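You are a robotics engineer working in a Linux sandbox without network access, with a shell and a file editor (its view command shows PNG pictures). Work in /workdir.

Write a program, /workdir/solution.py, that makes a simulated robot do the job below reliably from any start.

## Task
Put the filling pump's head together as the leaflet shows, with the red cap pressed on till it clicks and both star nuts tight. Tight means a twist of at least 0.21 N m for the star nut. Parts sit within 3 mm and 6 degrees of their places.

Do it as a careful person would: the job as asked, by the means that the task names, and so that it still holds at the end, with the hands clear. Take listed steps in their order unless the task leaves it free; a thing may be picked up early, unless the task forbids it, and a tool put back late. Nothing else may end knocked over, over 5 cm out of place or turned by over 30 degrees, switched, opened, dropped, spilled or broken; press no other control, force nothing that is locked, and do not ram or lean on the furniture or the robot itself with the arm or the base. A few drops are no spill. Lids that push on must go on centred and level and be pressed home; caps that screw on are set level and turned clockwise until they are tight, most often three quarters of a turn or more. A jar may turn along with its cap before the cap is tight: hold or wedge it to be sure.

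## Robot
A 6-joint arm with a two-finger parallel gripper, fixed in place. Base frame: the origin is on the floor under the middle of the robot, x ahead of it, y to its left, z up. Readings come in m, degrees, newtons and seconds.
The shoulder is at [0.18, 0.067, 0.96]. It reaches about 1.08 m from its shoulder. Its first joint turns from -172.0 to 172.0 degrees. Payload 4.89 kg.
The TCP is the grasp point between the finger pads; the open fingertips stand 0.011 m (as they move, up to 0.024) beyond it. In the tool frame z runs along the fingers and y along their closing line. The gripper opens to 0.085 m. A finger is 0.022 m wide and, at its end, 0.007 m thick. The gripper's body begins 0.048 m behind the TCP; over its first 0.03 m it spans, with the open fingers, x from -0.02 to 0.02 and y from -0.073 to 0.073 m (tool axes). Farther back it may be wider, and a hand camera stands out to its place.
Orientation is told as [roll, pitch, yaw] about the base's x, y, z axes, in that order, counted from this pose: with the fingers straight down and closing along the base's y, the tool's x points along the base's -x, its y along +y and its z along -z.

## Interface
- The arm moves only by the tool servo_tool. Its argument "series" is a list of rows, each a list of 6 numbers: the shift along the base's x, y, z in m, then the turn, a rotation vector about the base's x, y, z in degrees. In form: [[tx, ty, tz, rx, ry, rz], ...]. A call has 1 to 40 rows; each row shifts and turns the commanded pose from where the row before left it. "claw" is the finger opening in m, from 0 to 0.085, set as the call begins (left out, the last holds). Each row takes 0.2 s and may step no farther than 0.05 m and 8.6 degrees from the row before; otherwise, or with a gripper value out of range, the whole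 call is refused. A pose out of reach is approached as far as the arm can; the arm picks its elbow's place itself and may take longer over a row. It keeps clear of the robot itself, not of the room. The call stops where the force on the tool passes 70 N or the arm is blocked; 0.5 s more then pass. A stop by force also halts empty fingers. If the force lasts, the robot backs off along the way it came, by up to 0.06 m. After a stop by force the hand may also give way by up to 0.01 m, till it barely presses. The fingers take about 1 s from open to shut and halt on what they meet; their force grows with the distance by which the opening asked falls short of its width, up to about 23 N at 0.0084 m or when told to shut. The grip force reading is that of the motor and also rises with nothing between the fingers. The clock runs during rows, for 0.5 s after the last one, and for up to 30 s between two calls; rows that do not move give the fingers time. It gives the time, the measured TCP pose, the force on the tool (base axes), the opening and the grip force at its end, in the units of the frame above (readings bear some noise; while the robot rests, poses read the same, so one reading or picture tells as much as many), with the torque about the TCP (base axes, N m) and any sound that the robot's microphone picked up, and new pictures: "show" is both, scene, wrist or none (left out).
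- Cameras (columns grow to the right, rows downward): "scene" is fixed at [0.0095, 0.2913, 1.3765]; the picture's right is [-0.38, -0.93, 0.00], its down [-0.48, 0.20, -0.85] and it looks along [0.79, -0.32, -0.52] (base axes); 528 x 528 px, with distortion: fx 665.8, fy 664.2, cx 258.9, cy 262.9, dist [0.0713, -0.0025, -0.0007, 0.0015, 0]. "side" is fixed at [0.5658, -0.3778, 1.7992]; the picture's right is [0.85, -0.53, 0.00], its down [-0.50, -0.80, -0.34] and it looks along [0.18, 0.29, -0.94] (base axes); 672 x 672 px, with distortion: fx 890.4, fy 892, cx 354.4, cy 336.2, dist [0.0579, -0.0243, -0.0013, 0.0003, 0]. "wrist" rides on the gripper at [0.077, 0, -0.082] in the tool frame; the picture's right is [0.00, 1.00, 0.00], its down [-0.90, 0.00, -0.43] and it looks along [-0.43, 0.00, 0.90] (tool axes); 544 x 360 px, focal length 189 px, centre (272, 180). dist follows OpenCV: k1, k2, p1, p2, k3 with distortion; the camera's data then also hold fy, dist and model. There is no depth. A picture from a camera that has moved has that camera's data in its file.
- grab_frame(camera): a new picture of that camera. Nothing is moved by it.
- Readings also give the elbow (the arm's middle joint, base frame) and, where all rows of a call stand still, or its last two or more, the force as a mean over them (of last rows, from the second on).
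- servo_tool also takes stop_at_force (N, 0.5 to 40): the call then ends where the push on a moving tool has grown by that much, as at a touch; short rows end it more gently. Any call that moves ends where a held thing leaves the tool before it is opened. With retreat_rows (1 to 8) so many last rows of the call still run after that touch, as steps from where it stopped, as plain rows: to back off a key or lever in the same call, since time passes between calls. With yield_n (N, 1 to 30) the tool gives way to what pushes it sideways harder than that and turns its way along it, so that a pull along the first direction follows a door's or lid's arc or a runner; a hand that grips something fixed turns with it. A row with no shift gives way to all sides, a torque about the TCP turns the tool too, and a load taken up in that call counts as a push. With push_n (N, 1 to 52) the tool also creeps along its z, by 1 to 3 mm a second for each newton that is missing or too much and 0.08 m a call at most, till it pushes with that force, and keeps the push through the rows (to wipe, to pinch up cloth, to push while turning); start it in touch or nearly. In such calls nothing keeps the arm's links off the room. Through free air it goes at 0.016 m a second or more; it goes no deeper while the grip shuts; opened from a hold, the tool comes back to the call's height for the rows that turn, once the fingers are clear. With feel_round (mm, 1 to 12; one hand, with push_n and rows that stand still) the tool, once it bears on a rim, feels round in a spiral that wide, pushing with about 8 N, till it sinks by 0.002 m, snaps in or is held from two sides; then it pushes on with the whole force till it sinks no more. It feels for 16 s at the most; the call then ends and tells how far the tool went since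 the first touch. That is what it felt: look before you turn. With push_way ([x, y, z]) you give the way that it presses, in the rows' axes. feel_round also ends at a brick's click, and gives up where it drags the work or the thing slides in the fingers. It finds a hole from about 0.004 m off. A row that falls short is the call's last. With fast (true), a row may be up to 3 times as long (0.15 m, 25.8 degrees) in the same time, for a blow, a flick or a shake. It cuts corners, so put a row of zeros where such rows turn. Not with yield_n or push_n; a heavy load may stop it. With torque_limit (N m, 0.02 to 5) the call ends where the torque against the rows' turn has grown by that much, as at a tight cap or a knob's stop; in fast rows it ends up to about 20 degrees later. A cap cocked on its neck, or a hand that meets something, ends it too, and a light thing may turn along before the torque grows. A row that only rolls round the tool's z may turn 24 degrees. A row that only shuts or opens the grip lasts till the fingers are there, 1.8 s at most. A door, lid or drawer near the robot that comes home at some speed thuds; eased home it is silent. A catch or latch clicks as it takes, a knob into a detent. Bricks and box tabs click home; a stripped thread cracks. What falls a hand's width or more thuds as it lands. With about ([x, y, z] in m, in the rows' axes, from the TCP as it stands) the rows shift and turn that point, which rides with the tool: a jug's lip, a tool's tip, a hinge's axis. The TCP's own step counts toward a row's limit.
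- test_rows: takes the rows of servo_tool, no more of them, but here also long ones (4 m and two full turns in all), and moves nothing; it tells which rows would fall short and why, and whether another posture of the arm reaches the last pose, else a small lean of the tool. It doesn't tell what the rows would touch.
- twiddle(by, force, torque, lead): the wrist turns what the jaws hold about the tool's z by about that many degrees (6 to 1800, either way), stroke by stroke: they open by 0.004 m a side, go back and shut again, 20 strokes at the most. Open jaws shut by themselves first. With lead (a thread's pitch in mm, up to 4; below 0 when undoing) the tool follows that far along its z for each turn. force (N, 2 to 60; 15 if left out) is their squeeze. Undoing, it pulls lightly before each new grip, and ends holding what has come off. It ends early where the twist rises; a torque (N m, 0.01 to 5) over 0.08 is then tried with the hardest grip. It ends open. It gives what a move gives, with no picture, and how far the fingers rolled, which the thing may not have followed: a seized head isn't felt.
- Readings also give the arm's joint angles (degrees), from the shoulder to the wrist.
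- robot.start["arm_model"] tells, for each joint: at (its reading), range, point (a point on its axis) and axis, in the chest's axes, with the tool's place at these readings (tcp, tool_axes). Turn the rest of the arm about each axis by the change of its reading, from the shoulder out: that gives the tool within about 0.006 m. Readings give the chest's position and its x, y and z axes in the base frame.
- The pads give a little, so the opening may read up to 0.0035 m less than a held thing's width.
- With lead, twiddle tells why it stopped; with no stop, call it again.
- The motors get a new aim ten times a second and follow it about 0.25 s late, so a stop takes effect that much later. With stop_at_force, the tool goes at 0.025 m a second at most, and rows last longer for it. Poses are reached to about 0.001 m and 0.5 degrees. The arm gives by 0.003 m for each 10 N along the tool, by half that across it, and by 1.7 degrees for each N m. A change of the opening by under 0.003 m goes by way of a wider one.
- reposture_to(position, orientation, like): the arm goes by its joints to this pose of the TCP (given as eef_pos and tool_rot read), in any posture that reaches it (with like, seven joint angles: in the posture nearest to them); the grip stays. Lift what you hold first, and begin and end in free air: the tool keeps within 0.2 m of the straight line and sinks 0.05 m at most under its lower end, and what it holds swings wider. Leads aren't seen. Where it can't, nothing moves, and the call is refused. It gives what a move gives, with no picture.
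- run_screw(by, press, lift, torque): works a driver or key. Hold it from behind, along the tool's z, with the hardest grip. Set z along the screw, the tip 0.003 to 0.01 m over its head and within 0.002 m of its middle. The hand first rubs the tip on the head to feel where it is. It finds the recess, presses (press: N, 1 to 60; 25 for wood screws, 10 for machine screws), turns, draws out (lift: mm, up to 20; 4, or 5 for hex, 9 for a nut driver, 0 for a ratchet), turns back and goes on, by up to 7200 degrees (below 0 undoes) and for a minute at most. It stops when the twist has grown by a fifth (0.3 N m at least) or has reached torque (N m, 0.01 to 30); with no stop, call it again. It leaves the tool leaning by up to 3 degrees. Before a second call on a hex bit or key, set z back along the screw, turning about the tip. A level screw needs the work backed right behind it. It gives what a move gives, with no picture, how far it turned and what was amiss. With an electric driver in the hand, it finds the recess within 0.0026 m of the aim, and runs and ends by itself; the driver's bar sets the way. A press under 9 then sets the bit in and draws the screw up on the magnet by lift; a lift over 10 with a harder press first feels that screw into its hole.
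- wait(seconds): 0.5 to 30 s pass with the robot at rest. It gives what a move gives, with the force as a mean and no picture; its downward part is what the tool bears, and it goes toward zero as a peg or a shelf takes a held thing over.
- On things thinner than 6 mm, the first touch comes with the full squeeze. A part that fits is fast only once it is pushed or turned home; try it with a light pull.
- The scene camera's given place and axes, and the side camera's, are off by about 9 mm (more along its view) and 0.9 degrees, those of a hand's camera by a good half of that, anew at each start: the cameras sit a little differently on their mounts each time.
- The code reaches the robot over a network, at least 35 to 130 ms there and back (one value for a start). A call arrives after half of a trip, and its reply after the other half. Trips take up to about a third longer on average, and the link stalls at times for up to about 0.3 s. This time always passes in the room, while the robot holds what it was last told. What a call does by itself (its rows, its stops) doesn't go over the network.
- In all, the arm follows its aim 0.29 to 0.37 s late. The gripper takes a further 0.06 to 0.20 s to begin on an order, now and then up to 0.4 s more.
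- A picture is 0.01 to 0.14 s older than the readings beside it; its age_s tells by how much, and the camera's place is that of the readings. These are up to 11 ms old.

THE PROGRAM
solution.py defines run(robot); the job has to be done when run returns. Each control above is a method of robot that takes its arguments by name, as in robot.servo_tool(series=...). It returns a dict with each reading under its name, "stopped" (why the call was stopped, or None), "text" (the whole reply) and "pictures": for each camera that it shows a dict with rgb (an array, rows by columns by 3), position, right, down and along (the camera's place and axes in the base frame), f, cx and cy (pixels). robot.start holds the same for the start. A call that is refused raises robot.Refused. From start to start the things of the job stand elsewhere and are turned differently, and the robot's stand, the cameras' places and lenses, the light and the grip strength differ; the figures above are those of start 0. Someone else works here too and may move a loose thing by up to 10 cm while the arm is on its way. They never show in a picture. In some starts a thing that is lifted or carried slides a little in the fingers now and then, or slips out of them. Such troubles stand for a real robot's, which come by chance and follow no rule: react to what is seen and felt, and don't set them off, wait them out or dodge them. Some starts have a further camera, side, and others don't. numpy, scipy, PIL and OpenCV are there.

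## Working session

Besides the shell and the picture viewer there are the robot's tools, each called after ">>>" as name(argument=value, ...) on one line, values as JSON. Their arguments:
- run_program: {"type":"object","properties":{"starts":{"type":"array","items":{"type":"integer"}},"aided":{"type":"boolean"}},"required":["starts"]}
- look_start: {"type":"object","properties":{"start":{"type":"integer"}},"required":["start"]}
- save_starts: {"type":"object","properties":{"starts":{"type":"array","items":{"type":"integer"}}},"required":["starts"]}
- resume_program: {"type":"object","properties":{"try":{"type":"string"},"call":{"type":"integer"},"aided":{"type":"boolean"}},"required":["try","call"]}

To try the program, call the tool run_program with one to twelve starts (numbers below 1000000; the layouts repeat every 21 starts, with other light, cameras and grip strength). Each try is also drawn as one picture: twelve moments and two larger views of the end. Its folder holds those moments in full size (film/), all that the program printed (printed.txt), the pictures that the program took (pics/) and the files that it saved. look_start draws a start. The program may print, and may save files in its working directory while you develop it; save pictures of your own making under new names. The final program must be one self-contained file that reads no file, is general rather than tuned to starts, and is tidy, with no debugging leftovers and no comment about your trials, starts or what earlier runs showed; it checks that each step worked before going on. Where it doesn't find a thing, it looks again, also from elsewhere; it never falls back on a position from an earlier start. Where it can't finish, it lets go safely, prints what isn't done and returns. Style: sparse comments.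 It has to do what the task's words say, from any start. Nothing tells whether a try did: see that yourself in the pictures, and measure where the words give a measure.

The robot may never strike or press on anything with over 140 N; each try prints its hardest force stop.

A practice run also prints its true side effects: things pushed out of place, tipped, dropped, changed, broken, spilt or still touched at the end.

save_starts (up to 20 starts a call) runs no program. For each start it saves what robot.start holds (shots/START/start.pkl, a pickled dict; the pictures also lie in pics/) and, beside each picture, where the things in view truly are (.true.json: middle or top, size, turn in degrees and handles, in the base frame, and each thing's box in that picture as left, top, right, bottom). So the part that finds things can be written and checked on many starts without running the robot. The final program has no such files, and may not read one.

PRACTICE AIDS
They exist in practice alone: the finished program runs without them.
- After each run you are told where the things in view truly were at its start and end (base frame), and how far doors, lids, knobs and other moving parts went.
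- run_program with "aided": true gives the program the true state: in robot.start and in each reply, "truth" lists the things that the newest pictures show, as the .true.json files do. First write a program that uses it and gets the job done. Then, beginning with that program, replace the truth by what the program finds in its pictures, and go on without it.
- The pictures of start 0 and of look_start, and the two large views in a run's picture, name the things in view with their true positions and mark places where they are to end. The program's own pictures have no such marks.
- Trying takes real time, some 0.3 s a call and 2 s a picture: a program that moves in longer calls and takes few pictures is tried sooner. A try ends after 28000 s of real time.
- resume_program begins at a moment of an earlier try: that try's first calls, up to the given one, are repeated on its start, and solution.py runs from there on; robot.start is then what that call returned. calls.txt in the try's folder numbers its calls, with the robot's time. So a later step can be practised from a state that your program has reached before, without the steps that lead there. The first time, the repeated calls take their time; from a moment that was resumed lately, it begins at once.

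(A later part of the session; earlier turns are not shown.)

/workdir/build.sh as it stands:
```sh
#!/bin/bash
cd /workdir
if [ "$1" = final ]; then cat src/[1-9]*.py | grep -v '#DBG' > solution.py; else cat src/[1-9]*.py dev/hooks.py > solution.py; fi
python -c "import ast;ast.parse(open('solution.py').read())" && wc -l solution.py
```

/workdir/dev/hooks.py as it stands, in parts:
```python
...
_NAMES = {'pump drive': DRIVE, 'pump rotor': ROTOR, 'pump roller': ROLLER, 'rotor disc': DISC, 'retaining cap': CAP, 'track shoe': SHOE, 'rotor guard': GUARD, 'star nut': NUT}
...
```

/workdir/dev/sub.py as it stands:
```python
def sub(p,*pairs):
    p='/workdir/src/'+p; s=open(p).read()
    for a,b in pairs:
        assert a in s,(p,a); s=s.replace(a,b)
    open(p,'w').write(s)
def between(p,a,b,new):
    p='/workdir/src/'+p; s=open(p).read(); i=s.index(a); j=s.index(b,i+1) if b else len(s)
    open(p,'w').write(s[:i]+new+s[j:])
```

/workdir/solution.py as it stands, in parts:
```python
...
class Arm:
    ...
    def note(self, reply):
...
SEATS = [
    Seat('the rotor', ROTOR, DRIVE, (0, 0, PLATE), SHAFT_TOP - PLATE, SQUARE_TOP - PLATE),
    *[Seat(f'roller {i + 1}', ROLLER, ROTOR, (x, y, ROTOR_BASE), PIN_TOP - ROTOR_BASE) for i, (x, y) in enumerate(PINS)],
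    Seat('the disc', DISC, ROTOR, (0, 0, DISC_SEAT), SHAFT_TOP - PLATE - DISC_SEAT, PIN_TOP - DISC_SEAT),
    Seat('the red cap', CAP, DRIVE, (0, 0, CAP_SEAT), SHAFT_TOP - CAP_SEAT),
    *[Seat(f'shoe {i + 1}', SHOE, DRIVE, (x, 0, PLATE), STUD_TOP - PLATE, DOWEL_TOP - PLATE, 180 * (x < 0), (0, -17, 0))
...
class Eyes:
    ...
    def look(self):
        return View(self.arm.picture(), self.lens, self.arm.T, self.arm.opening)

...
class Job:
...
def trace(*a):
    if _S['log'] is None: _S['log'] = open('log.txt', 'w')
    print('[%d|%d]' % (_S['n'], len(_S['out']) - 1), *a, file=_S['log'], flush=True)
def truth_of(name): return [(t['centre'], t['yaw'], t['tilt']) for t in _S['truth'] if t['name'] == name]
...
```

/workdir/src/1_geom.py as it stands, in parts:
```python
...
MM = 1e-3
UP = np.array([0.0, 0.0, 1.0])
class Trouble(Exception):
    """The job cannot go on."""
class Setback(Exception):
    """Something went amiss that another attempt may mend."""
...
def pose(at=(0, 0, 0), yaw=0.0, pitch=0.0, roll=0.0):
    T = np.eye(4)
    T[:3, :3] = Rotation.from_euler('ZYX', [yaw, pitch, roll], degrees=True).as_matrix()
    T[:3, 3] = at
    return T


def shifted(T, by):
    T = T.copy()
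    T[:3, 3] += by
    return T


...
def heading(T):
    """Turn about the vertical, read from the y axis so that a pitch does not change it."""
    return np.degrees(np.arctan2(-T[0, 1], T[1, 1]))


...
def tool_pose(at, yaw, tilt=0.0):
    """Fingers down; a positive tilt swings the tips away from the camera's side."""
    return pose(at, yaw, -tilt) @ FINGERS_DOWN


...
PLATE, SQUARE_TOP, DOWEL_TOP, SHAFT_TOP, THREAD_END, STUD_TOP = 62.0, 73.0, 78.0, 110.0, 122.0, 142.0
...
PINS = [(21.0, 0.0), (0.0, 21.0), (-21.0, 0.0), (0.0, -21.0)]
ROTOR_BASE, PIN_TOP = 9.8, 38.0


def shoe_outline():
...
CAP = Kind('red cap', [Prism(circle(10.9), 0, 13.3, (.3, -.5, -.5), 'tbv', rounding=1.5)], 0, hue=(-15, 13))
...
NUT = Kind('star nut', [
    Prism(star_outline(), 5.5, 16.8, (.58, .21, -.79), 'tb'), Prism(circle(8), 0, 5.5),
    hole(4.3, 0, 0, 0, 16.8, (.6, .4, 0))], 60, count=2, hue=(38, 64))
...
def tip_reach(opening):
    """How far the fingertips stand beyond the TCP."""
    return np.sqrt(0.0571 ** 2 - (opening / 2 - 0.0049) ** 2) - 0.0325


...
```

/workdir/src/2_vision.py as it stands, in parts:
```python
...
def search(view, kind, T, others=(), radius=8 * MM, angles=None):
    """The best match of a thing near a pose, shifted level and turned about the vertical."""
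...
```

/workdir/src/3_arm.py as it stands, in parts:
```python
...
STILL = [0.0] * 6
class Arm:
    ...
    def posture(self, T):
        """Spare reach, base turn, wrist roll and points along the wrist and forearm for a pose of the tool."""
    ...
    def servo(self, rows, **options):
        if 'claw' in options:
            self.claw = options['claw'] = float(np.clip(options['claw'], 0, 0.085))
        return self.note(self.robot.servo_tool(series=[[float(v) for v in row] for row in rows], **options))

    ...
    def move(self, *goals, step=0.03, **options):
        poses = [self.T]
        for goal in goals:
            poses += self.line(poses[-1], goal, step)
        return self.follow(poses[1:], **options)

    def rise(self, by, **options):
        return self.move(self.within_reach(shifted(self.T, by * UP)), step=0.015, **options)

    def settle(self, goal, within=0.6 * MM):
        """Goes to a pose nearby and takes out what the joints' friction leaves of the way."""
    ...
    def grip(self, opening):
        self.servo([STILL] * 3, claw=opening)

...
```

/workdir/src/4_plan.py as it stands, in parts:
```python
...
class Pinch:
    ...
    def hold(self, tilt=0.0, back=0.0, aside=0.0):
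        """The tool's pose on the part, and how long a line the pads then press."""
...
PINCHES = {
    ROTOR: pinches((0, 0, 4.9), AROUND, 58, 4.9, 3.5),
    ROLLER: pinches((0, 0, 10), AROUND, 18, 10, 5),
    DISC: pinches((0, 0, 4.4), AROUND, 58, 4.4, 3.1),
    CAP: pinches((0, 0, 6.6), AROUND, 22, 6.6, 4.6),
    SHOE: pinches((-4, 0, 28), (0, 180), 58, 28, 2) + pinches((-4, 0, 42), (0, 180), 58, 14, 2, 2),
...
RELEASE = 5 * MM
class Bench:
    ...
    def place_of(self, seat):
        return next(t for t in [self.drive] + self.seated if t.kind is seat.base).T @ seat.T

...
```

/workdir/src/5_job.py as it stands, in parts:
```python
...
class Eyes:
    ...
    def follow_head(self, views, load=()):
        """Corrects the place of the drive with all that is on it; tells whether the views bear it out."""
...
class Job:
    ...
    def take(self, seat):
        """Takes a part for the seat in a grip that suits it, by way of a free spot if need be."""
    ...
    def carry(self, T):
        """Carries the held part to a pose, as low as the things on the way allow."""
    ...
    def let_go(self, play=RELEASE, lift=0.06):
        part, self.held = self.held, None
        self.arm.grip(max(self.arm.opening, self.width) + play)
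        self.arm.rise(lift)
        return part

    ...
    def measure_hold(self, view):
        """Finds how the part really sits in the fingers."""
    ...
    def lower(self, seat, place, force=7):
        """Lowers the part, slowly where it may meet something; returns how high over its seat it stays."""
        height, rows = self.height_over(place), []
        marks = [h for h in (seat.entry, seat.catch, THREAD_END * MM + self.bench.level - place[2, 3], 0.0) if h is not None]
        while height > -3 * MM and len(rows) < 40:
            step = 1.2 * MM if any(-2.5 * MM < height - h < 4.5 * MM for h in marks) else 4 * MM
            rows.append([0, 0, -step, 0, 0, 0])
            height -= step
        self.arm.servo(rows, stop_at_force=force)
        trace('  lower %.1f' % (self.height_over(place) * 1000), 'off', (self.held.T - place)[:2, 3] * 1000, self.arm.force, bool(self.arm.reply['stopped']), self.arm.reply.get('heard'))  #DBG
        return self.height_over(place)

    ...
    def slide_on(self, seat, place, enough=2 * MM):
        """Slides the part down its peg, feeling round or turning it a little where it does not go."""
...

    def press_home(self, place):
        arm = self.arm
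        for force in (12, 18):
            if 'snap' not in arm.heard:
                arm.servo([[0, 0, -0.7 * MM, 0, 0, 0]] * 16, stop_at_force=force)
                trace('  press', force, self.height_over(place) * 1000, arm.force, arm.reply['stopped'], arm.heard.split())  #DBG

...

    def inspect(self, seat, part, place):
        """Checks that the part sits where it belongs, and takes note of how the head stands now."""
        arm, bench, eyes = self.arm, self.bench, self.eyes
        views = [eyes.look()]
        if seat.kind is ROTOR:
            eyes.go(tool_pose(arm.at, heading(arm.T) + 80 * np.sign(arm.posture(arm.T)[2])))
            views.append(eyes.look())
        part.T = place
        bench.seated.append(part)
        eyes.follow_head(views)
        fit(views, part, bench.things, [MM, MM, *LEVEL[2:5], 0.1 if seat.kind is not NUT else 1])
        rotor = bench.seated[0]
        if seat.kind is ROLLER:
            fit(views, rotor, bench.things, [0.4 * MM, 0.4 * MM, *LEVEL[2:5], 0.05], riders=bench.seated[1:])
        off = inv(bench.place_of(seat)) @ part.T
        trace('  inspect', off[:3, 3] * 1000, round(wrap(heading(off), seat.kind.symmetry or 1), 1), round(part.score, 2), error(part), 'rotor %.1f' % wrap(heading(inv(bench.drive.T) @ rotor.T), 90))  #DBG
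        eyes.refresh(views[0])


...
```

```bash
cd /workdir && ./build.sh; cat >> solution.py <<'E'

_old=Job.screw_on
def _new(self, seat, place):
    _old(self, seat, place)
    if seat is SEATS[-1]:
        r=self.arm.robot; Z=[0]*6
        trace(self.arm.reply['text'])
        d=r.servo_tool(series=[Z]*4,claw=0); trace(d['grip_width'],d['tool_rot'],d['wrist_torque'],d['joint angles'],d['finger_force'])
        for i in range(30):
            d=r.servo_tool(series=[[0,0,0,0,0,-2],Z,Z,Z])
            trace('TQ',i,d['tool_rot'][2],d['grip_width'],d['wrist_torque'],d.get('mean force'),d.get('heard'),d['stopped'])
            if i%3==0:
                self.eyes.look(); trace(truth_of('star nut'), truth_of('pump drive'))
            if d.get('heard'): break
        self.arm.note(d)
Job.screw_on=_new
E
grep -c "13.2" solution.py
```

```text
1546 solution.py
1
```

>>> run_program(starts=[9,17], aided=true)

```text
start 9: the program ran to its end; ended at 829 s after 267 calls; force stops 0; side effects: none; picture: runs/012_start9/film.png
truly, at the start (base frame, m): pump drive middle [0.448, -0.492, 0.811], turned 177.0 degrees; pump rotor middle [0.573, -0.301, 0.759], turned -145.0 degrees; pump roller middle [0.348, -0.327, 0.75], turned 70.0 degrees; pump roller middle [0.332, -0.716, 0.75], turned -28.0 degrees; pump roller middle [0.3, -0.411, 0.75], turned -52.0 degrees; pump roller middle [0.506, -0.336, 0.75], turned -106.0 degrees; rotor disc middle [0.419, -0.289, 0.744], turned -135.0 degrees; track shoe middle [0.285, -0.787, 0.768], turned -15.0 degrees; track shoe middle [0.497, -0.747, 0.768], turned -172.0 degrees; rotor guard middle [0.301, -0.513, 0.745], turned -87.0 degrees; retaining cap middle [0.412, -0.742, 0.747], turned 144.0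 degrees; star nut middle [0.361, -0.66, 0.748], turned 110.0 degrees; star nut middle [0.418, -0.608, 0.748], turned -131.0 degrees; blue source line middle [0.605, -0.065, 0.743]; blue line plug middle [0.732, -0.087, 0.746], turned -90.0 degrees
truly, at the end (base frame, m): pump drive middle [0.448, -0.492, 0.811], turned 177.0 degrees; pump rotor middle [0.448, -0.492, 0.821], turned 176.0 degrees; pump roller middle [0.427, -0.49, 0.822], turned 141.0 degrees; pump roller middle [0.446, -0.513, 0.822], turned -44.0 degrees; pump roller middle [0.449, -0.471, 0.822], turned -65.0 degrees; pump roller middle [0.469, -0.494, 0.822], turned -61.0 degrees; rotor disc middle [0.448, -0.493, 0.836], turned -95.0 degrees; track shoe middle [0.399, -0.49, 0.83], turned 177.0 degrees; track shoe middle [0.497, -0.495, 0.83], turned -3.0 degrees; rotor guard middle [0.447, -0.493, 0.863], turned -4.0 degrees; retaining cap middle [0.448, -0.492, 0.848], turned 154.0 degrees; star nut middle [0.393, -0.472, 0.876], turned 77.0 degrees; star nut middle [0.503, -0.513, 0.876], turned -62.0 degrees; pump leaflet middle [0.686, -0.581, 0.873], turned -89.0 degrees

start 17: the program ran to its end; ended at 852 s after 258 calls; force stops 0; side effects: none; picture: runs/012_start17/film.png
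truly, at the start (base frame, m): pump drive middle [0.646, -0.395, 0.811], turned 149.0 degrees; pump rotor middle [0.691, -0.199, 0.759], turned 9.0 degrees; pump roller middle [0.739, -0.31, 0.75], turned 84.0 degrees; pump roller middle [0.801, -0.247, 0.75], turned 113.0 degrees; pump roller middle [0.86, -0.265, 0.75], turned -3.0 degrees; pump roller middle [0.445, -0.4, 0.75], turned -62.0 degrees; rotor disc middle [0.767, -0.143, 0.744], turned 60.0 degrees; track shoe middle [0.801, -0.328, 0.768], turned 121.0 degrees; track shoe middle [0.536, -0.5, 0.768], turned -26.0 degrees; rotor guard middle [0.557, -0.261, 0.745], turned 41.0 degrees; retaining cap middle [0.623, -0.536, 0.747], turned -45.0 degrees; star nut middle [0.39, -0.566, 0.748], turned -89.0 degrees; star nut middle [0.52, -0.668, 0.748], turned 77.0 degrees
truly, at the end (base frame, m): pump drive middle [0.646, -0.395, 0.811], turned 148.0 degrees; pump rotor middle [0.646, -0.395, 0.821], turned -33.0 degrees; pump roller middle [0.663, -0.406, 0.822], turned 90.0 degrees; pump roller middle [0.658, -0.377, 0.822], turned 31.0 degrees; pump roller middle [0.629, -0.384, 0.822], turned -37.0 degrees; pump roller middle [0.634, -0.412, 0.822], turned -112.0 degrees; rotor disc middle [0.647, -0.394, 0.836], turned -32.0 degrees; track shoe middle [0.604, -0.37, 0.83], turned 147.0 degrees; track shoe middle [0.687, -0.421, 0.83], turned -32.0 degrees; rotor guard middle [0.646, -0.394, 0.863], turned -32.0 degrees; retaining cap middle [0.646, -0.395, 0.848], turned -37.0 degrees; star nut middle [0.607, -0.351, 0.876], turned -78.0 degrees; star nut middle [0.685, -0.439, 0.876], turned 65.0 degrees; pump leaflet middle [0.795, -0.62, 0.873], turned -130.0 degrees
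```

```bash
cd /workdir && for s in 9 17; do sed -n '/== the guard/,$p' runs/012_start$s/log.txt | grep -v "^\[[0-9|]*\] \[(\[.*NOPE" | cut -c1-190 | tail -62; done
```

```text
[221|54]     ! twiddle 775.6 the twist at the wrist rose to the torque asked for None [0.3924, -0.4722, 0.8989] 0.042 [0.4, 0.4, 0.8]
[221|54]   twiddle [1.17 0.55 2.04] {'t': 775.6, 'stopped': 'the twist at the wrist rose to the torque asked for', 'fingers rolled': 10.0, 'strokes': 2, 'heard': None, 'grip_width': 0.042, '
[222|55] [([0.393, -0.472, 0.876], 94.0, 0), ([0.503, -0.513, 0.876], -62.0, 0)] [([0.448, -0.492, 0.811], 177.0, 0)]
[222|55] t: 775.6
eef_pos: [0.3924, -0.4722, 0.8989]
tool_rot: [1.3, -0.6, -86.0]
contact_force: [0.4, 0.4, 0.8]
mean force: [-0.06, -0.06, 0.01]
wrist_torque: [-0.01, 0.01, -0.03]
grip_width: 0.042
finger_force: 0.0
joint angles: [-68.7, 18.5, 0.0, 106.4, 125.8, 88.9, 17.2]
elbow: [0.1138, -0.1239, 1.3635]
chest position: [0.0, 0.0, 0.9599]
chest axes: [[1.0, 0.0, 0.0], [0.0, 1.0, 0.0], [0.0, 0.0, 1.0]]
fingers rolled: 10.0
strokes: 2
stopped: the twist at the wrist rose to the torque asked for
[223|55] 0.0282 [1.3, -0.6, -86.0] [-0.02, 0.03, -0.02] [-68.7, 18.5, 0.0, 106.4, 125.8, 88.9, 17.2] 21.6
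[224|55] TQ 0 -87.7 0.0279 [-0.19, 0.13, 0.24] [0.0, -0.1, -0.17] None None
[225|56] [([0.393, -0.472, 0.876], 92.0, 0), ([0.503, -0.513, 0.876], -62.0, 0)] [([0.448, -0.492, 0.811], 177.0, 0)]
[226|56] TQ 1 -89.4 0.0279 [-0.08, 0.17, 0.28] [-0.23, -0.32, 0.22] None None
[227|56] TQ 2 -91.6 0.0279 [-0.05, -0.19, 0.17] [-0.3, -0.14, 0.61] None None
[228|56] TQ 3 -93.3 0.0279 [-0.1, 0.16, 0.32] [-0.08, -0.2, 0.44] None None
[229|57] [([0.393, -0.472, 0.876], 87.0, 0), ([0.503, -0.513, 0.876], -62.0, 0)] [([0.448, -0.492, 0.811], 177.0, 0)]
[230|57] TQ 4 -95.4 0.0279 [0.1, 0.0, 0.28] [-2.45, 2.69, 0.52] None None
[231|57] TQ 5 -97.5 0.0279 [0.22, 0.31, 0.26] [-0.11, 0.19, 0.45] None None
[232|57] TQ 6 -99.4 0.0279 [-0.12, 0.01, 0.41] [-0.1, 0.25, 0.39] None None
[233|58] [([0.393, -0.472, 0.876], 82.0, 0), ([0.503, -0.513, 0.876], -62.0, 0)] [([0.448, -0.492, 0.811], 177.0, 0)]
[234|58] TQ 7 -101.6 0.0281 [-0.05, 0.07, 0.29] [-0.4, 0.4, -0.13] None None
[235|58] TQ 8 -103.4 0.0286 [-0.04, 0.02, 0.42] [-1.0, -0.18, -0.74] None None
[236|58] TQ 9 -105.4 0.0292 [0.11, 0.13, 0.32] [-0.47, -0.1, -2.52] None None
[237|59] [([0.393, -0.472, 0.876], 80.0, 0), ([0.503, -0.513, 0.876], -62.0, 0)] [([0.448, -0.492, 0.811], 177.0, 0)]
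[238|59] TQ 10 -107.4 0.0296 [0.08, 0.12, 0.32] [-0.69, -0.1, -0.5] None None
[239|59] TQ 11 -109.4 0.0299 [-0.02, 0.0, 0.36] [2.16, 1.25, -0.43] None None
[240|59] TQ 12 -111.5 0.0304 [0.06, -0.06, 0.29] [2.6, 1.55, -0.01] None None
[241|60] [([0.393, -0.472, 0.876], 79.0, 0), ([0.503, -0.513, 0.876], -62.0, 0)] [([0.448, -0.492, 0.811], 177.0, 0)]
[242|60] TQ 13 -113.7 0.0304 [-0.14, -0.11, 0.24] [-0.47, -0.21, 0.2] None None
[243|60] TQ 14 -115.5 0.0307 [0.02, 0.13, 0.35] [-2.39, -1.88, 0.45] None None
[244|60] TQ 15 -117.6 0.0312 [-0.04, 0.06, 0.31] [-0.42, -0.37, 0.17] None None
[245|61] [([0.393, -0.472, 0.876], 79.0, 0), ([0.503, -0.513, 0.876], -62.0, 0)] [([0.448, -0.492, 0.811], 177.0, 0)]
[246|61] TQ 16 -119.2 0.0312 [-0.07, 0.03, 0.31] [-0.16, -0.07, -0.91] None None
[247|61] TQ 17 -121.5 0.0319 [0.06, 0.13, 0.27] [2.24, -2.3, -0.83] None None
[248|61] TQ 18 -123.5 0.0319 [-0.04, -0.05, 0.25] [2.62, 0.39, -0.69] None None
[249|62] [([0.393, -0.472, 0.876], 78.0, 0), ([0.503, -0.513, 0.876], -62.0, 0)] [([0.448, -0.492, 0.811], 177.0, 0)]
[250|62] TQ 19 -125.7 0.0321 [0.05, 0.04, 0.28] [3.16, -2.02, -0.82] None None
[251|62] TQ 20 -127.3 0.0321 [0.04, 0.04, 0.21] [-0.48, -1.29, -0.98] None None
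[252|62] TQ 21 -129.8 0.0321 [-0.14, -0.11, 0.07] [-0.87, -0.76, -0.76] None None
[253|63] [([0.393, -0.472, 0.876], 78.0, 0), ([0.503, -0.513, 0.876], -62.0, 0)] [([0.448, -0.492, 0.811], 177.0, 0)]
[254|63] TQ 22 -131.6 0.0321 [0.04, 0.11, 0.2] [-1.96, -1.62, -0.74] None None
[255|63] TQ 23 -133.8 0.0321 [-0.06, 0.07, 0.18] [-2.71, -1.39, -0.09] None None
[256|63] TQ 24 -135.6 0.0321 [0.16, 0.18, 0.11] [-3.1, 1.68, 0.36] None None
[257|64] [([0.393, -0.472, 0.876], 77.0, 0), ([0.503, -0.513, 0.876], -62.0, 0)] [([0.448, -0.492, 0.811], 177.0, 0)]
[258|64] TQ 25 -137.7 0.0321 [0.01, 0.13, 0.15] [-1.34, -0.46, 0.24] None None
[259|64] TQ 26 -139.7 0.0318 [-0.04, -0.03, 0.08] [-0.45, -0.65, 0.25] None None
[260|64] TQ 27 -141.7 0.0318 [0.02, 0.05, 0.06] [-0.39, -0.51, 0.53] None None
[261|65] [([0.393, -0.472, 0.876], 77.0, 0), ([0.503, -0.513, 0.876], -62.0, 0)] [([0.448, -0.492, 0.811], 177.0, 0)]
[262|65] TQ 28 -143.8 0.0314 [-0.12, -0.03, 0.02] [0.7, -3.63, 0.23] None None
[263|65] TQ 29 -146.1 0.0314 [-0.02, -0.04, 0.01] [1.38, -2.71, -0.52] None None
[266|66]   head 0.62 0.63 shift 0.46 err [-0.4 -0.1  0.4] -0 tilt 0
[266|66]   inspect [-0.61 -0.65  0.  ] 19.0 0.66 err [0.3 0.5 0.8] -1 tilt 0 rotor -1.7
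[267|66] END t 828.6 cpu 37 left []
[212|55]     ! twiddle 794.1 the twist at the wrist rose to the torque asked for None [0.6074, -0.3514, 0.8942] 0.0418 [0.4, -0.1, -0.2]
[212|55]   twiddle [ 0.84 -1.79 -0.87] {'t': 794.1, 'stopped': 'the twist at the wrist rose to the torque asked for', 'fingers rolled': 8.0, 'strokes': 2, 'heard': None, 'grip_width': 0.0418
[213|56] [([0.607, -0.351, 0.876], -56.0, 0), ([0.685, -0.439, 0.876], 65.0, 0)] [([0.646, -0.395, 0.811], 149.0, 0)]
[213|56] t: 794.1
eef_pos: [0.6074, -0.3514, 0.8942]
tool_rot: [-0.6, -0.4, -55.2]
contact_force: [0.4, -0.1, -0.2]
mean force: [0.02, -0.09, -0.03]
wrist_torque: [0.0, 0.04, 0.03]
grip_width: 0.0418
finger_force: 0.0
joint angles: [-44.3, 27.9, 0.0, 92.8, 120.9, 90.7, 10.8]
elbow: [0.2058, -0.1317, 1.335]
chest position: [0.0, -0.0, 0.9599]
chest axes: [[1.0, 0.0, 0.0], [0.0, 1.0, 0.0], [0.0, 0.0, 1.0]]
fingers rolled: 8.0
strokes: 2
stopped: the twist at the wrist rose to the torque asked for
[214|56] 0.0277 [-0.5, -0.4, -55.2] [-0.04, 0.16, -0.03] [-44.4, 27.9, 0.0, 92.8, 120.9, 90.6, 10.9] 23.0
[215|56] TQ 0 -56.6 0.0277 [-0.06, -0.05, 0.23] [-0.18, -0.07, 0.39] None None
[216|57] [([0.607, -0.351, 0.876], -57.0, 0), ([0.685, -0.439, 0.876], 65.0, 0)] [([0.646, -0.395, 0.811], 149.0, 0)]
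[217|57] TQ 1 -58.8 0.0277 [-0.06, -0.3, 0.15] [-0.33, -2.73, 0.38] None None
[218|57] TQ 2 -60.5 0.0277 [0.19, 0.12, 0.22] [-0.14, -0.77, 0.47] None None
[219|57] TQ 3 -62.6 0.0278 [0.14, 0.21, 0.29] [-0.27, -0.39, 0.22] None None
[220|58] [([0.607, -0.351, 0.876], -62.0, 0), ([0.685, -0.439, 0.876], 65.0, 0)] [([0.646, -0.395, 0.811], 149.0, 0)]
[221|58] TQ 4 -64.7 0.0278 [-0.15, -0.2, 0.3] [-0.03, -0.16, 0.38] None None
[222|58] TQ 5 -66.5 0.0278 [-0.11, -0.22, 0.34] [-0.32, -0.71, 0.65] None None
[223|58] TQ 6 -68.5 0.0278 [0.18, 0.15, 0.26] [-0.1, -0.04, 0.61] None None
[224|59] [([0.607, -0.351, 0.876], -67.0, 0), ([0.685, -0.439, 0.876], 65.0, 0)] [([0.646, -0.395, 0.811], 149.0, 0)]
[225|59] TQ 7 -70.4 0.0278 [0.11, 0.03, 0.36] [-3.62, 0.21, 0.82] None None
[226|59] TQ 8 -72.3 0.0278 [-0.03, -0.15, 0.33] [-1.17, -0.02, 0.52] None None
[227|59] TQ 9 -74.2 0.0282 [-0.04, -0.25, 0.32] [-0.14, 0.02, -0.21] None None
[228|60] [([0.607, -0.351, 0.876], -72.0, 0), ([0.685, -0.439, 0.876], 65.0, 0)] [([0.646, -0.395, 0.811], 149.0, 0)]
[229|60] TQ 10 -76.3 0.0289 [-0.12, -0.14, 0.45] [-0.55, -2.15, 0.1] None None
[230|60] TQ 11 -78.2 0.0289 [0.04, -0.1, 0.39] [-1.06, -2.09, 0.16] None None
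[231|60] TQ 12 -80.2 0.029 [0.05, 0.04, 0.5] [-4.13, -0.13, 0.29] None None
[232|61] [([0.607, -0.351, 0.876], -73.0, 0), ([0.685, -0.439, 0.876], 65.0, 0)] [([0.646, -0.395, 0.811], 149.0, 0)]
[233|61] TQ 13 -82.4 0.0295 [0.0, 0.08, 0.32] [-0.65, -0.61, -1.01] None None
[234|61] TQ 14 -84.3 0.0301 [-0.11, -0.28, 0.35] [-0.96, 0.34, -0.24] None None
[235|61] TQ 15 -86.3 0.0303 [-0.1, -0.3, 0.35] [-0.73, 0.04, -0.78] None None
[236|62] [([0.607, -0.351, 0.876], -75.0, 0), ([0.685, -0.439, 0.876], 65.0, 0)] [([0.646, -0.395, 0.811], 149.0, 0)]
[237|62] TQ 16 -88.4 0.0303 [0.11, -0.11, 0.32] [-0.81, -0.14, -0.74] None None
[238|62] TQ 17 -90.5 0.0306 [0.08, -0.19, 0.3] [-0.78, -0.03, -0.59] None None
[239|62] TQ 18 -92.4 0.0306 [0.11, 0.15, 0.33] [-0.57, -0.12, -1.68] None None
[240|63] [([0.607, -0.351, 0.876], -76.0, 0), ([0.685, -0.439, 0.876], 65.0, 0)] [([0.646, -0.395, 0.811], 148.0, 0)]
[241|63] TQ 19 -94.6 0.0314 [0.05, 0.18, 0.31] [-0.91, -2.45, -1.59] None None
[242|63] TQ 20 -96.5 0.0314 [0.11, 0.12, 0.27] [-1.08, -0.74, -3.68] None None
[243|63] TQ 21 -98.6 0.0316 [0.03, 0.1, 0.38] [-4.06, 0.11, -4.15] None None
[244|64] [([0.607, -0.351, 0.876], -77.0, 0), ([0.685, -0.439, 0.876], 65.0, 0)] [([0.646, -0.395, 0.811], 148.0, 0)]
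[245|64] TQ 22 -100.6 0.0316 [-0.16, -0.27, 0.28] [-1.98, -0.78, -4.69] None None
[246|64] TQ 23 -102.6 0.0316 [-0.1, -0.21, 0.23] [-5.22, -0.19, -2.09] None None
[247|64] TQ 24 -104.7 0.032 [0.04, 0.22, 0.16] [-5.51, -1.0, -1.11] None None
[248|65] [([0.607, -0.351, 0.876], -77.0, 0), ([0.685, -0.439, 0.876], 65.0, 0)] [([0.646, -0.395, 0.811], 148.0, 0)]
[249|65] TQ 25 -106.4 0.032 [0.03, 0.18, 0.17] [-5.36, -2.05, -1.21] None None
[250|65] TQ 26 -108.6 0.032 [0.01, 0.19, 0.22] [-5.34, -1.94, -1.0] None None
[251|65] TQ 27 -110.8 0.032 [-0.13, -0.16, 0.26] [-5.68, -1.73, -0.97] None None
[252|66] [([0.607, -0.351, 0.876], -78.0, 0), ([0.685, -0.439, 0.876], 65.0, 0)] [([0.646, -0.395, 0.811], 148.0, 0)]
[253|66] TQ 28 -112.6 0.0319 [-0.15, -0.24, 0.18] [-5.42, -1.85, -1.49] None None
[254|66] TQ 29 -114.6 0.0319 [-0.15, -0.24, 0.2] [-5.49, -1.4, -1.76] None None
[257|67]   head 0.48 0.65 shift 1.73 err [-1.4 -0.4 -0.5] 0 tilt 0
[257|67]   inspect [-0.15  0.1   0.  ] 12.8 0.62 err [-0.9 -0.6 -0.1] -1 tilt 0 rotor -0.1
[258|67] END t 851.7 cpu 38 left []
```

```bash
cd /workdir && for s in 9 17; do sed -n '/== the guard/,$p' runs/012_start$s/log.txt | grep -E "lower|feel|twiddle \[|^\[[0-9|]*\] \[\(\[|hold|head|grasp|==|inspect" | grep -v TQ | cut -c1-150 | head -42; done
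```

```text
[162|39] == the guard t 342.6
[170|40]   grasp [ 0.13 -0.29  0.98] w 12.6 [ 0.1 -0.2 -0.6]
[172|41]   hold [-0.13  0.52  0.05] [-0.02  0.17  0.22] 0.77 true [ 0.8 -0.1  0.9] tilt 1
[172|41]   head 0.75 0.89 shift 0.62 err [0.4 0.6 0.4] 0 tilt 0
[175|41]   lower 2.4 off [0.15 0.59] [-0.2  0.2  1. ] True None
[176|41]   feel -0.4 off [-1.14 -0.22] [0.7 0.2 0. ] 376.3 stopped in row 3: it sank and bears again, or is held from two sides; the commanded pose is
[179|42]   head 0.58 0.82 shift 1.49 err [-0.3  0.3  0.4] -0 tilt 0
[179|42]   inspect [0.01 0.02 0.  ] -0.0 0.86 err [0.7 1.3 0.2] -0 tilt 0 rotor -1.7
[179|42] == star nut 1 t 379.2
[184|43]   grasp [ 0.19 -0.3  -0.4 ] w 27.7 [-0.6  0.   0.8]
[186|44]   hold [-0.14  0.12 -0.06] [ 0.01 -0.06 -0.04] 0.89 true [-0.6 -0.6 -0.3] tilt 0
[186|44]   head 0.51 0.6 shift 1.19 err [-0.8  0.1  0.4] 0 tilt 0
[191|44]   lower 12.7 off [ 0.41 -0.21] [ 1.7 -1.2 -0.2] True None
[192|44]   twiddle [ 1.24 -0.69 11.38] {'t': 453.1, 'stopped': None, 'fingers rolled': 720.0, 'strokes': 6, 'heard': None, 'grip_width': 0.0422, 'mean
[193|45] [([0.361, -0.66, 0.748], 110.0, 0), ([0.503, -0.513, 0.882], 117.0, 0)] [([0.448, -0.492, 0.811], 177.0, 0)]
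[194|45]   twiddle [ 1.53 -1.45  9.48] {'t': 505.0, 'stopped': None, 'fingers rolled': 720.0, 'strokes': 6, 'heard': None, 'grip_width': 0.0422, 'mean
[195|46] [([0.361, -0.66, 0.748], 110.0, 0), ([0.503, -0.513, 0.879], 116.0, 0)] [([0.448, -0.492, 0.811], 177.0, 0)]
[196|46]   twiddle [ 1.22 -0.31  7.28] {'t': 558.0, 'stopped': None, 'fingers rolled': 720.0, 'strokes': 6, 'heard': None, 'grip_width': 0.0422, 'mean
[197|47] [([0.361, -0.66, 0.748], 110.0, 0), ([0.503, -0.513, 0.877], 116.0, 0)] [([0.448, -0.492, 0.811], 177.0, 0)]
[198|47]   twiddle [ 1.3  -0.62  7.29] {'t': 582.8, 'stopped': 'the twist at the wrist rose to the torque asked for', 'fingers rolled': 173.0, 'stroke
[199|48] [([0.361, -0.66, 0.748], 110.0, 0), ([0.503, -0.513, 0.876], -62.0, 0)] [([0.448, -0.492, 0.811], 177.0, 0)]
[202|49]   head 0.59 0.65 shift 0.44 err [-0.4 -0.1  0.4] 0 tilt 0
[202|49]   inspect [-0.75  0.09  0.  ] 0.7 0.91 err [0.2 1.  0.8] -0 tilt 0 rotor -1.7
[202|49] == star nut 2 t 586.0
[208|50]   grasp [ 0.31  0.49 -0.39] w 27.6 [-0.1 -0.6 -0.4]
[210|51]   hold [ 0.05  0.09 -0.02] [ 0.   -0.01 -0.1 ] 0.66 true [ 0.3 -1.   0.3] tilt 0
[210|51]   head 0.51 0.55 shift 0.93 err [ 0.2 -0.1  0.4] 0 tilt 0
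[214|51]   lower 7.6 off [0.86 0.65] [-0.4 -0.8  1.2] True None
[215|51]   twiddle [0.91 1.   4.73] {'t': 659.9, 'stopped': None, 'fingers rolled': 720.0, 'strokes': 6, 'heard': None, 'grip_width': 0.042, 'mean for
[216|52] [([0.393, -0.472, 0.881], 117.0, 0), ([0.503, -0.513, 0.876], -62.0, 0)] [([0.448, -0.492, 0.811], 177.0, 0)]
[217|52]   twiddle [0.62 1.23 3.24] {'t': 710.8, 'stopped': None, 'fingers rolled': 720.0, 'strokes': 6, 'heard': None, 'grip_width': 0.042, 'mean for
[218|53] [([0.393, -0.472, 0.879], 117.0, 0), ([0.503, -0.513, 0.876], -62.0, 0)] [([0.448, -0.492, 0.811], 177.0, 0)]
[219|53]   twiddle [1.13 0.68 1.95] {'t': 763.0, 'stopped': None, 'fingers rolled': 720.0, 'strokes': 6, 'heard': None, 'grip_width': 0.042, 'mean for
[220|54] [([0.393, -0.472, 0.876], 117.0, 0), ([0.503, -0.513, 0.876], -62.0, 0)] [([0.448, -0.492, 0.811], 177.0, 0)]
[221|54]   twiddle [1.17 0.55 2.04] {'t': 775.6, 'stopped': 'the twist at the wrist rose to the torque asked for', 'fingers rolled': 10.0, 'strokes': 
[222|55] [([0.393, -0.472, 0.876], 94.0, 0), ([0.503, -0.513, 0.876], -62.0, 0)] [([0.448, -0.492, 0.811], 177.0, 0)]
[225|56] [([0.393, -0.472, 0.876], 92.0, 0), ([0.503, -0.513, 0.876], -62.0, 0)] [([0.448, -0.492, 0.811], 177.0, 0)]
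[229|57] [([0.393, -0.472, 0.876], 87.0, 0), ([0.503, -0.513, 0.876], -62.0, 0)] [([0.448, -0.492, 0.811], 177.0, 0)]
[233|58] [([0.393, -0.472, 0.876], 82.0, 0), ([0.503, -0.513, 0.876], -62.0, 0)] [([0.448, -0.492, 0.811], 177.0, 0)]
[237|59] [([0.393, -0.472, 0.876], 80.0, 0), ([0.503, -0.513, 0.876], -62.0, 0)] [([0.448, -0.492, 0.811], 177.0, 0)]
[241|60] [([0.393, -0.472, 0.876], 79.0, 0), ([0.503, -0.513, 0.876], -62.0, 0)] [([0.448, -0.492, 0.811], 177.0, 0)]
[245|61] [([0.393, -0.472, 0.876], 79.0, 0), ([0.503, -0.513, 0.876], -62.0, 0)] [([0.448, -0.492, 0.811], 177.0, 0)]
[154|40] == the guard t 361.4
[162|41]   grasp [0.37 0.48 0.42] w 12.9 [-0.1  0.6  1.6]
[164|42]   hold [ 0.79 -0.1   0.32] [-0.04 -0.76  0.38] 0.38 true [0.4 1.  3. ] tilt 1
[164|42]   head 0.42 0.44 shift 1.25 err [-1.6 -0.3 -0.5] -0 tilt 0
[166|42]   lower 1.0 off [-0.13  1.32] [-0.7 -1.9  2.5] True None
[169|43]   head 0.36 0.8 shift 1.31 err [-1.4  0.4 -0.5] -0 tilt 0
[169|43]   inspect [ 0.07 -0.03  0.  ] -0.0 0.85 err [-1.4 -0.5 -0.7] -0 tilt 0 rotor -0.1
[169|43] == star nut 1 t 389.9
[174|44]   grasp [0.3  0.48 0.35] w 27.5 [ 0.3  0.  -0.3]
[176|45]   hold [ 0.17 -0.06 -0.04] [-0.   -0.07  0.27] 0.78 true [-0.2  0.5 -0.6] tilt 0
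[176|45]   head 0.66 0.71 shift 0.47 err [-1.2  0.5 -0.5] -0 tilt 0
[179|45]   lower 7.2 off [ 0.39 -1.03] [ 3.4 -3.9 -2. ] True None
[180|45]   twiddle [ 0.2  -1.03  5.22] {'t': 464.5, 'stopped': None, 'fingers rolled': 720.0, 'strokes': 6, 'heard': None, 'grip_width': 0.0419, 'mean
[181|46] [([0.39, -0.566, 0.748], -89.0, 0), ([0.685, -0.439, 0.881], 89.0, 0)] [([0.646, -0.395, 0.811], 149.0, 0)]
[182|46]   twiddle [ 0.18 -1.17  3.62] {'t': 519.5, 'stopped': None, 'fingers rolled': 720.0, 'strokes': 6, 'heard': None, 'grip_width': 0.0419, 'mean
[183|47] [([0.39, -0.566, 0.748], -89.0, 0), ([0.685, -0.439, 0.879], 89.0, 0)] [([0.646, -0.395, 0.811], 149.0, 0)]
[184|47]   twiddle [ 0.21 -1.02  2.43] {'t': 573.7, 'stopped': None, 'fingers rolled': 720.0, 'strokes': 6, 'heard': None, 'grip_width': 0.0419, 'mean
[185|48] [([0.39, -0.566, 0.748], -89.0, 0), ([0.685, -0.439, 0.876], 90.0, 0)] [([0.646, -0.395, 0.811], 149.0, 0)]
[186|48]   twiddle [ 0.13 -1.09  1.52] {'t': 587.0, 'stopped': 'the twist at the wrist rose to the torque asked for', 'fingers rolled': 8.0, 'strokes'
[187|49] [([0.39, -0.566, 0.748], -89.0, 0), ([0.685, -0.439, 0.876], 65.0, 0)] [([0.646, -0.395, 0.811], 149.0, 0)]
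[190|50]   head 0.61 0.65 shift 0.61 err [-1.1  0.5 -0.5] -1 tilt 0
[190|50]   inspect [-0.96  0.63  0.  ] -10.2 0.38 err [-0.9 -0.3 -0.1] 13 tilt 0 rotor -0.1
[190|50] == star nut 2 t 590.1
[198|51]   grasp [ 0.55 -0.78  0.45] w 27.7 [-0.3  1.   0.3]
[200|52]   hold [-0.48 -0.08 -0.04] [ 0.01 -0.03 -0.23] 0.6 true [ 0.1  0.9 -0.5] tilt 0
[200|52]   head 0.53 0.74 shift 1.30 err [-0.5 -0.3 -0.5] -0 tilt 0
[205|52]   lower 7.4 off [ 0.11 -0.28] [-0.2  0.1  0.9] True None
[206|52]   twiddle [ 0.94 -0.86  4.53] {'t': 670.5, 'stopped': None, 'fingers rolled': 720.0, 'strokes': 6, 'heard': None, 'grip_width': 0.0418, 'mean
[207|53] [([0.607, -0.351, 0.881], -31.0, 0), ([0.685, -0.439, 0.876], 65.0, 0)] [([0.646, -0.395, 0.811], 149.0, 0)]
[208|53]   twiddle [ 0.53 -0.99  1.83] {'t': 725.8, 'stopped': None, 'fingers rolled': 720.0, 'strokes': 6, 'heard': None, 'grip_width': 0.0418, 'mean
[209|54] [([0.607, -0.351, 0.879], -31.0, 0), ([0.685, -0.439, 0.876], 65.0, 0)] [([0.646, -0.395, 0.811], 149.0, 0)]
[210|54]   twiddle [ 1.51 -1.24 -0.87] {'t': 780.8, 'stopped': None, 'fingers rolled': 720.0, 'strokes': 6, 'heard': None, 'grip_width': 0.0418, 'mean
[211|55] [([0.607, -0.351, 0.876], -31.0, 0), ([0.685, -0.439, 0.876], 65.0, 0)] [([0.646, -0.395, 0.811], 149.0, 0)]
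[212|55]   twiddle [ 0.84 -1.79 -0.87] {'t': 794.1, 'stopped': 'the twist at the wrist rose to the torque asked for', 'fingers rolled': 8.0, 'strokes'
[213|56] [([0.607, -0.351, 0.876], -56.0, 0), ([0.685, -0.439, 0.876], 65.0, 0)] [([0.646, -0.395, 0.811], 149.0, 0)]
[216|57] [([0.607, -0.351, 0.876], -57.0, 0), ([0.685, -0.439, 0.876], 65.0, 0)] [([0.646, -0.395, 0.811], 149.0, 0)]
[220|58] [([0.607, -0.351, 0.876], -62.0, 0), ([0.685, -0.439, 0.876], 65.0, 0)] [([0.646, -0.395, 0.811], 149.0, 0)]
[224|59] [([0.607, -0.351, 0.876], -67.0, 0), ([0.685, -0.439, 0.876], 65.0, 0)] [([0.646, -0.395, 0.811], 149.0, 0)]
[228|60] [([0.607, -0.351, 0.876], -72.0, 0), ([0.685, -0.439, 0.876], 65.0, 0)] [([0.646, -0.395, 0.811], 149.0, 0)]
[232|61] [([0.607, -0.351, 0.876], -73.0, 0), ([0.685, -0.439, 0.876], 65.0, 0)] [([0.646, -0.395, 0.811], 149.0, 0)]
[236|62] [([0.607, -0.351, 0.876], -75.0, 0), ([0.685, -0.439, 0.876], 65.0, 0)] [([0.646, -0.395, 0.811], 149.0, 0)]
[240|63] [([0.607, -0.351, 0.876], -76.0, 0), ([0.685, -0.439, 0.876], 65.0, 0)] [([0.646, -0.395, 0.811], 148.0, 0)]
```

```bash
cd /workdir && python - <<'E'
import sys; sys.path.insert(0,'dev')
from sub import *
between('5_job.py',"    def press_home(self, place):","    def inspect(",'''    def press_home(self):
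        """Presses the held cap on until it clicks."""
        arm = self.arm
        for force in (12, 18):
            if 'snap' not in arm.heard:
                arm.servo([[0, 0, -0.7 * MM, 0, 0, 0]] * 16, stop_at_force=force)
                trace('  press', force, arm.force, arm.reply['stopped'], arm.heard.split())  #DBG

    def press_with_fingertips(self, place):
        arm = self.arm
        T = tool_pose(place[:3, 3] + (CAP.height + tip_reach(0) + 8 * MM) * UP, heading(arm.T))
        arm.grip(0)
        arm.move(T, step=0.01, stop_at_force=8)
        arm.settle(T)
        arm.servo([[0, 0, -0.8 * MM, 0, 0, 0]] * 30, stop_at_force=35)
        proud = arm.at[2] - T[2, 3] + 8 * MM
        trace('  fingertips', proud * 1000, arm.heard.split())  #DBG
        arm.rise(0.05, claw=0.04)
        if 'snap' not in arm.heard and proud > 0.8 * MM:
            raise Trouble('the red cap does not click')

    def install(self, seat):
        arm, bench, eyes = self.arm, self.bench, self.eyes
        plan = self.take(seat)
        turn = pose(yaw=plan.turn)
        self.carry(shifted(bench.place_of(seat) @ turn, (seat.entry + 0.012) * UP))
        view = eyes.look()
        self.measure_hold(view)
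        if not eyes.follow_head([view], [self.held]):
            raise Setback('the drive is not where it was')
        place, arm.heard = bench.place_of(seat) @ turn, ''
        self.slide_on(seat, place, {CAP: 3.5 * MM, NUT: (THREAD + 2) * MM}.get(seat.kind, 2 * MM))
        if seat.kind is CAP:
            self.press_home()
        if seat.kind is NUT:
            self.screw_down(seat, place)
        part = self.let_go(10 * MM if seat.kind is NUT else RELEASE, max(0.04, bench.level + STUD_TOP * MM + 0.04 - arm.at[2]))
        if seat.kind is CAP and 'snap' not in arm.heard:
            self.press_with_fingertips(place)
        self.inspect(seat, part, place)

    def centre_on_nut(self, place, height):
        """Puts the open fingers level around the nut, with room left for the wrist to roll."""
        arm = self.arm
        at = place[:3, 3] + (height + PINCHES[NUT][0].hold()[0][2, 3]) * UP
        roll = arm.posture(arm.T)[2]
        T = tool_pose(at, heading(arm.T) + 60 * np.ceil(max(0, roll - 60) / 60))
        if roll > 60:
            arm.move(T)
        arm.settle(T, 0.5 * MM)

    def screw_down(self, seat, place):
        arm, turned_by = self.arm, 0.0
        for _ in range(8):
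            reply = arm.note(arm.robot.twiddle(by=720, lead=PITCH, torque=0.3))
            turned_by += abs(reply.get('fingers rolled') or 0)
            trace('  twiddle', (arm.at - place[:3, 3]) * 1000, [reply.get(k) for k in ('t', 'stopped', 'fingers rolled', 'strokes', 'heard')])  #DBG
            if 'nothing' in (reply['stopped'] or ''):
                self.held, self.last_seen = None, arm.at
                raise Setback(f'{seat.name} fell off its stud')
            left = max(0.0, THREAD - PITCH * turned_by / 360)
            self.centre_on_nut(place, left * MM)
            if reply['stopped'] and self.tighten() >= 0.26:
                if left > 2:
                    raise Trouble(f'{seat.name} binds on its thread')
                return
        raise Trouble(f'{seat.name} does not get tight')

    def tighten(self):
        """Turns the nut on slowly with the hardest grip; returns the twist that it bore."""
        arm, twists, openings = self.arm, [0.0, 0.0], []
        arm.grip(0)
        for _ in range(32):
            arm.servo([[0, 0, 0, 0, 0, -2.5], STILL])
            twists.append(arm.torque[2])
            openings.append(arm.opening)
            riding_over = min(openings) < self.width + MM and arm.opening > min(openings) + 1.2 * MM
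            if np.median(twists[-3:]) > 0.36 or riding_over:
                break
        twist = max(np.median(twists[i:i + 3]) for i in range(len(twists) - 2))
        trace('  tighten', twist, np.array(twists[2:]), np.array(openings) * 1000, arm.heard.split())  #DBG
        arm.grip(self.width + 14 * MM)
        return twist

''')
sub('1_geom.py',("ROTOR_BASE, PIN_TOP = 9.8, 38.0\n","ROTOR_BASE, PIN_TOP = 9.8, 38.0\nTHREAD, PITCH = 7.5, 1.25\n"))
sub('5_job.py',("self.place_holder" if 0 else "for h in (seat.entry, seat.catch, THREAD_END * MM + self.bench.level - place[2, 3], 0.0) if h is not None]","for h in (seat.entry, seat.catch, THREAD_END * MM + self.bench.level - place[2, 3], 0.0) if h is not None]\n        marks += [THREAD * MM] * (seat.kind is NUT)"))
E
cat >> dev/hooks.py <<'E'
_sh = Job.still_held
def _still_held(self):
    part = self.held
    try: _sh(self)
    except Setback:
        self.arm.robot.wait(seconds=1)
        for cam in ('scene', 'wrist'):
            d = self.arm.robot.r.grab_frame(camera=cam)
            trace('DROP', part.kind.name, cam, 'tcp', self.arm.at, [(t['centre'], t['yaw'], t['tilt']) for t in d.get('truth') or [] if _NAMES.get(t['name']) is part.kind])
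        raise
Job.still_held = _still_held
E
./build.sh; cat > dev/sum.py <<'E'
import sys,glob,re
for d in sorted(glob.glob(f'/workdir/runs/{sys.argv[1]}_*'),key=lambda d:int(d.split('start')[1])):
    try: L=open(d+'/log.txt').read().split('\n')
    except Exception: print(d,'no log'); continue
    print('##',d.split('/')[-1],open(d+'/printed.txt').read().strip()[-300:])
    for l in L:
        if re.search(sys.argv[2] if len(sys.argv)>2 else 'SETBACK|DROP|SLID|END|gone|fingertips|crack',l): print('   ',l[:230])
E
```

```text
1605 solution.py
```

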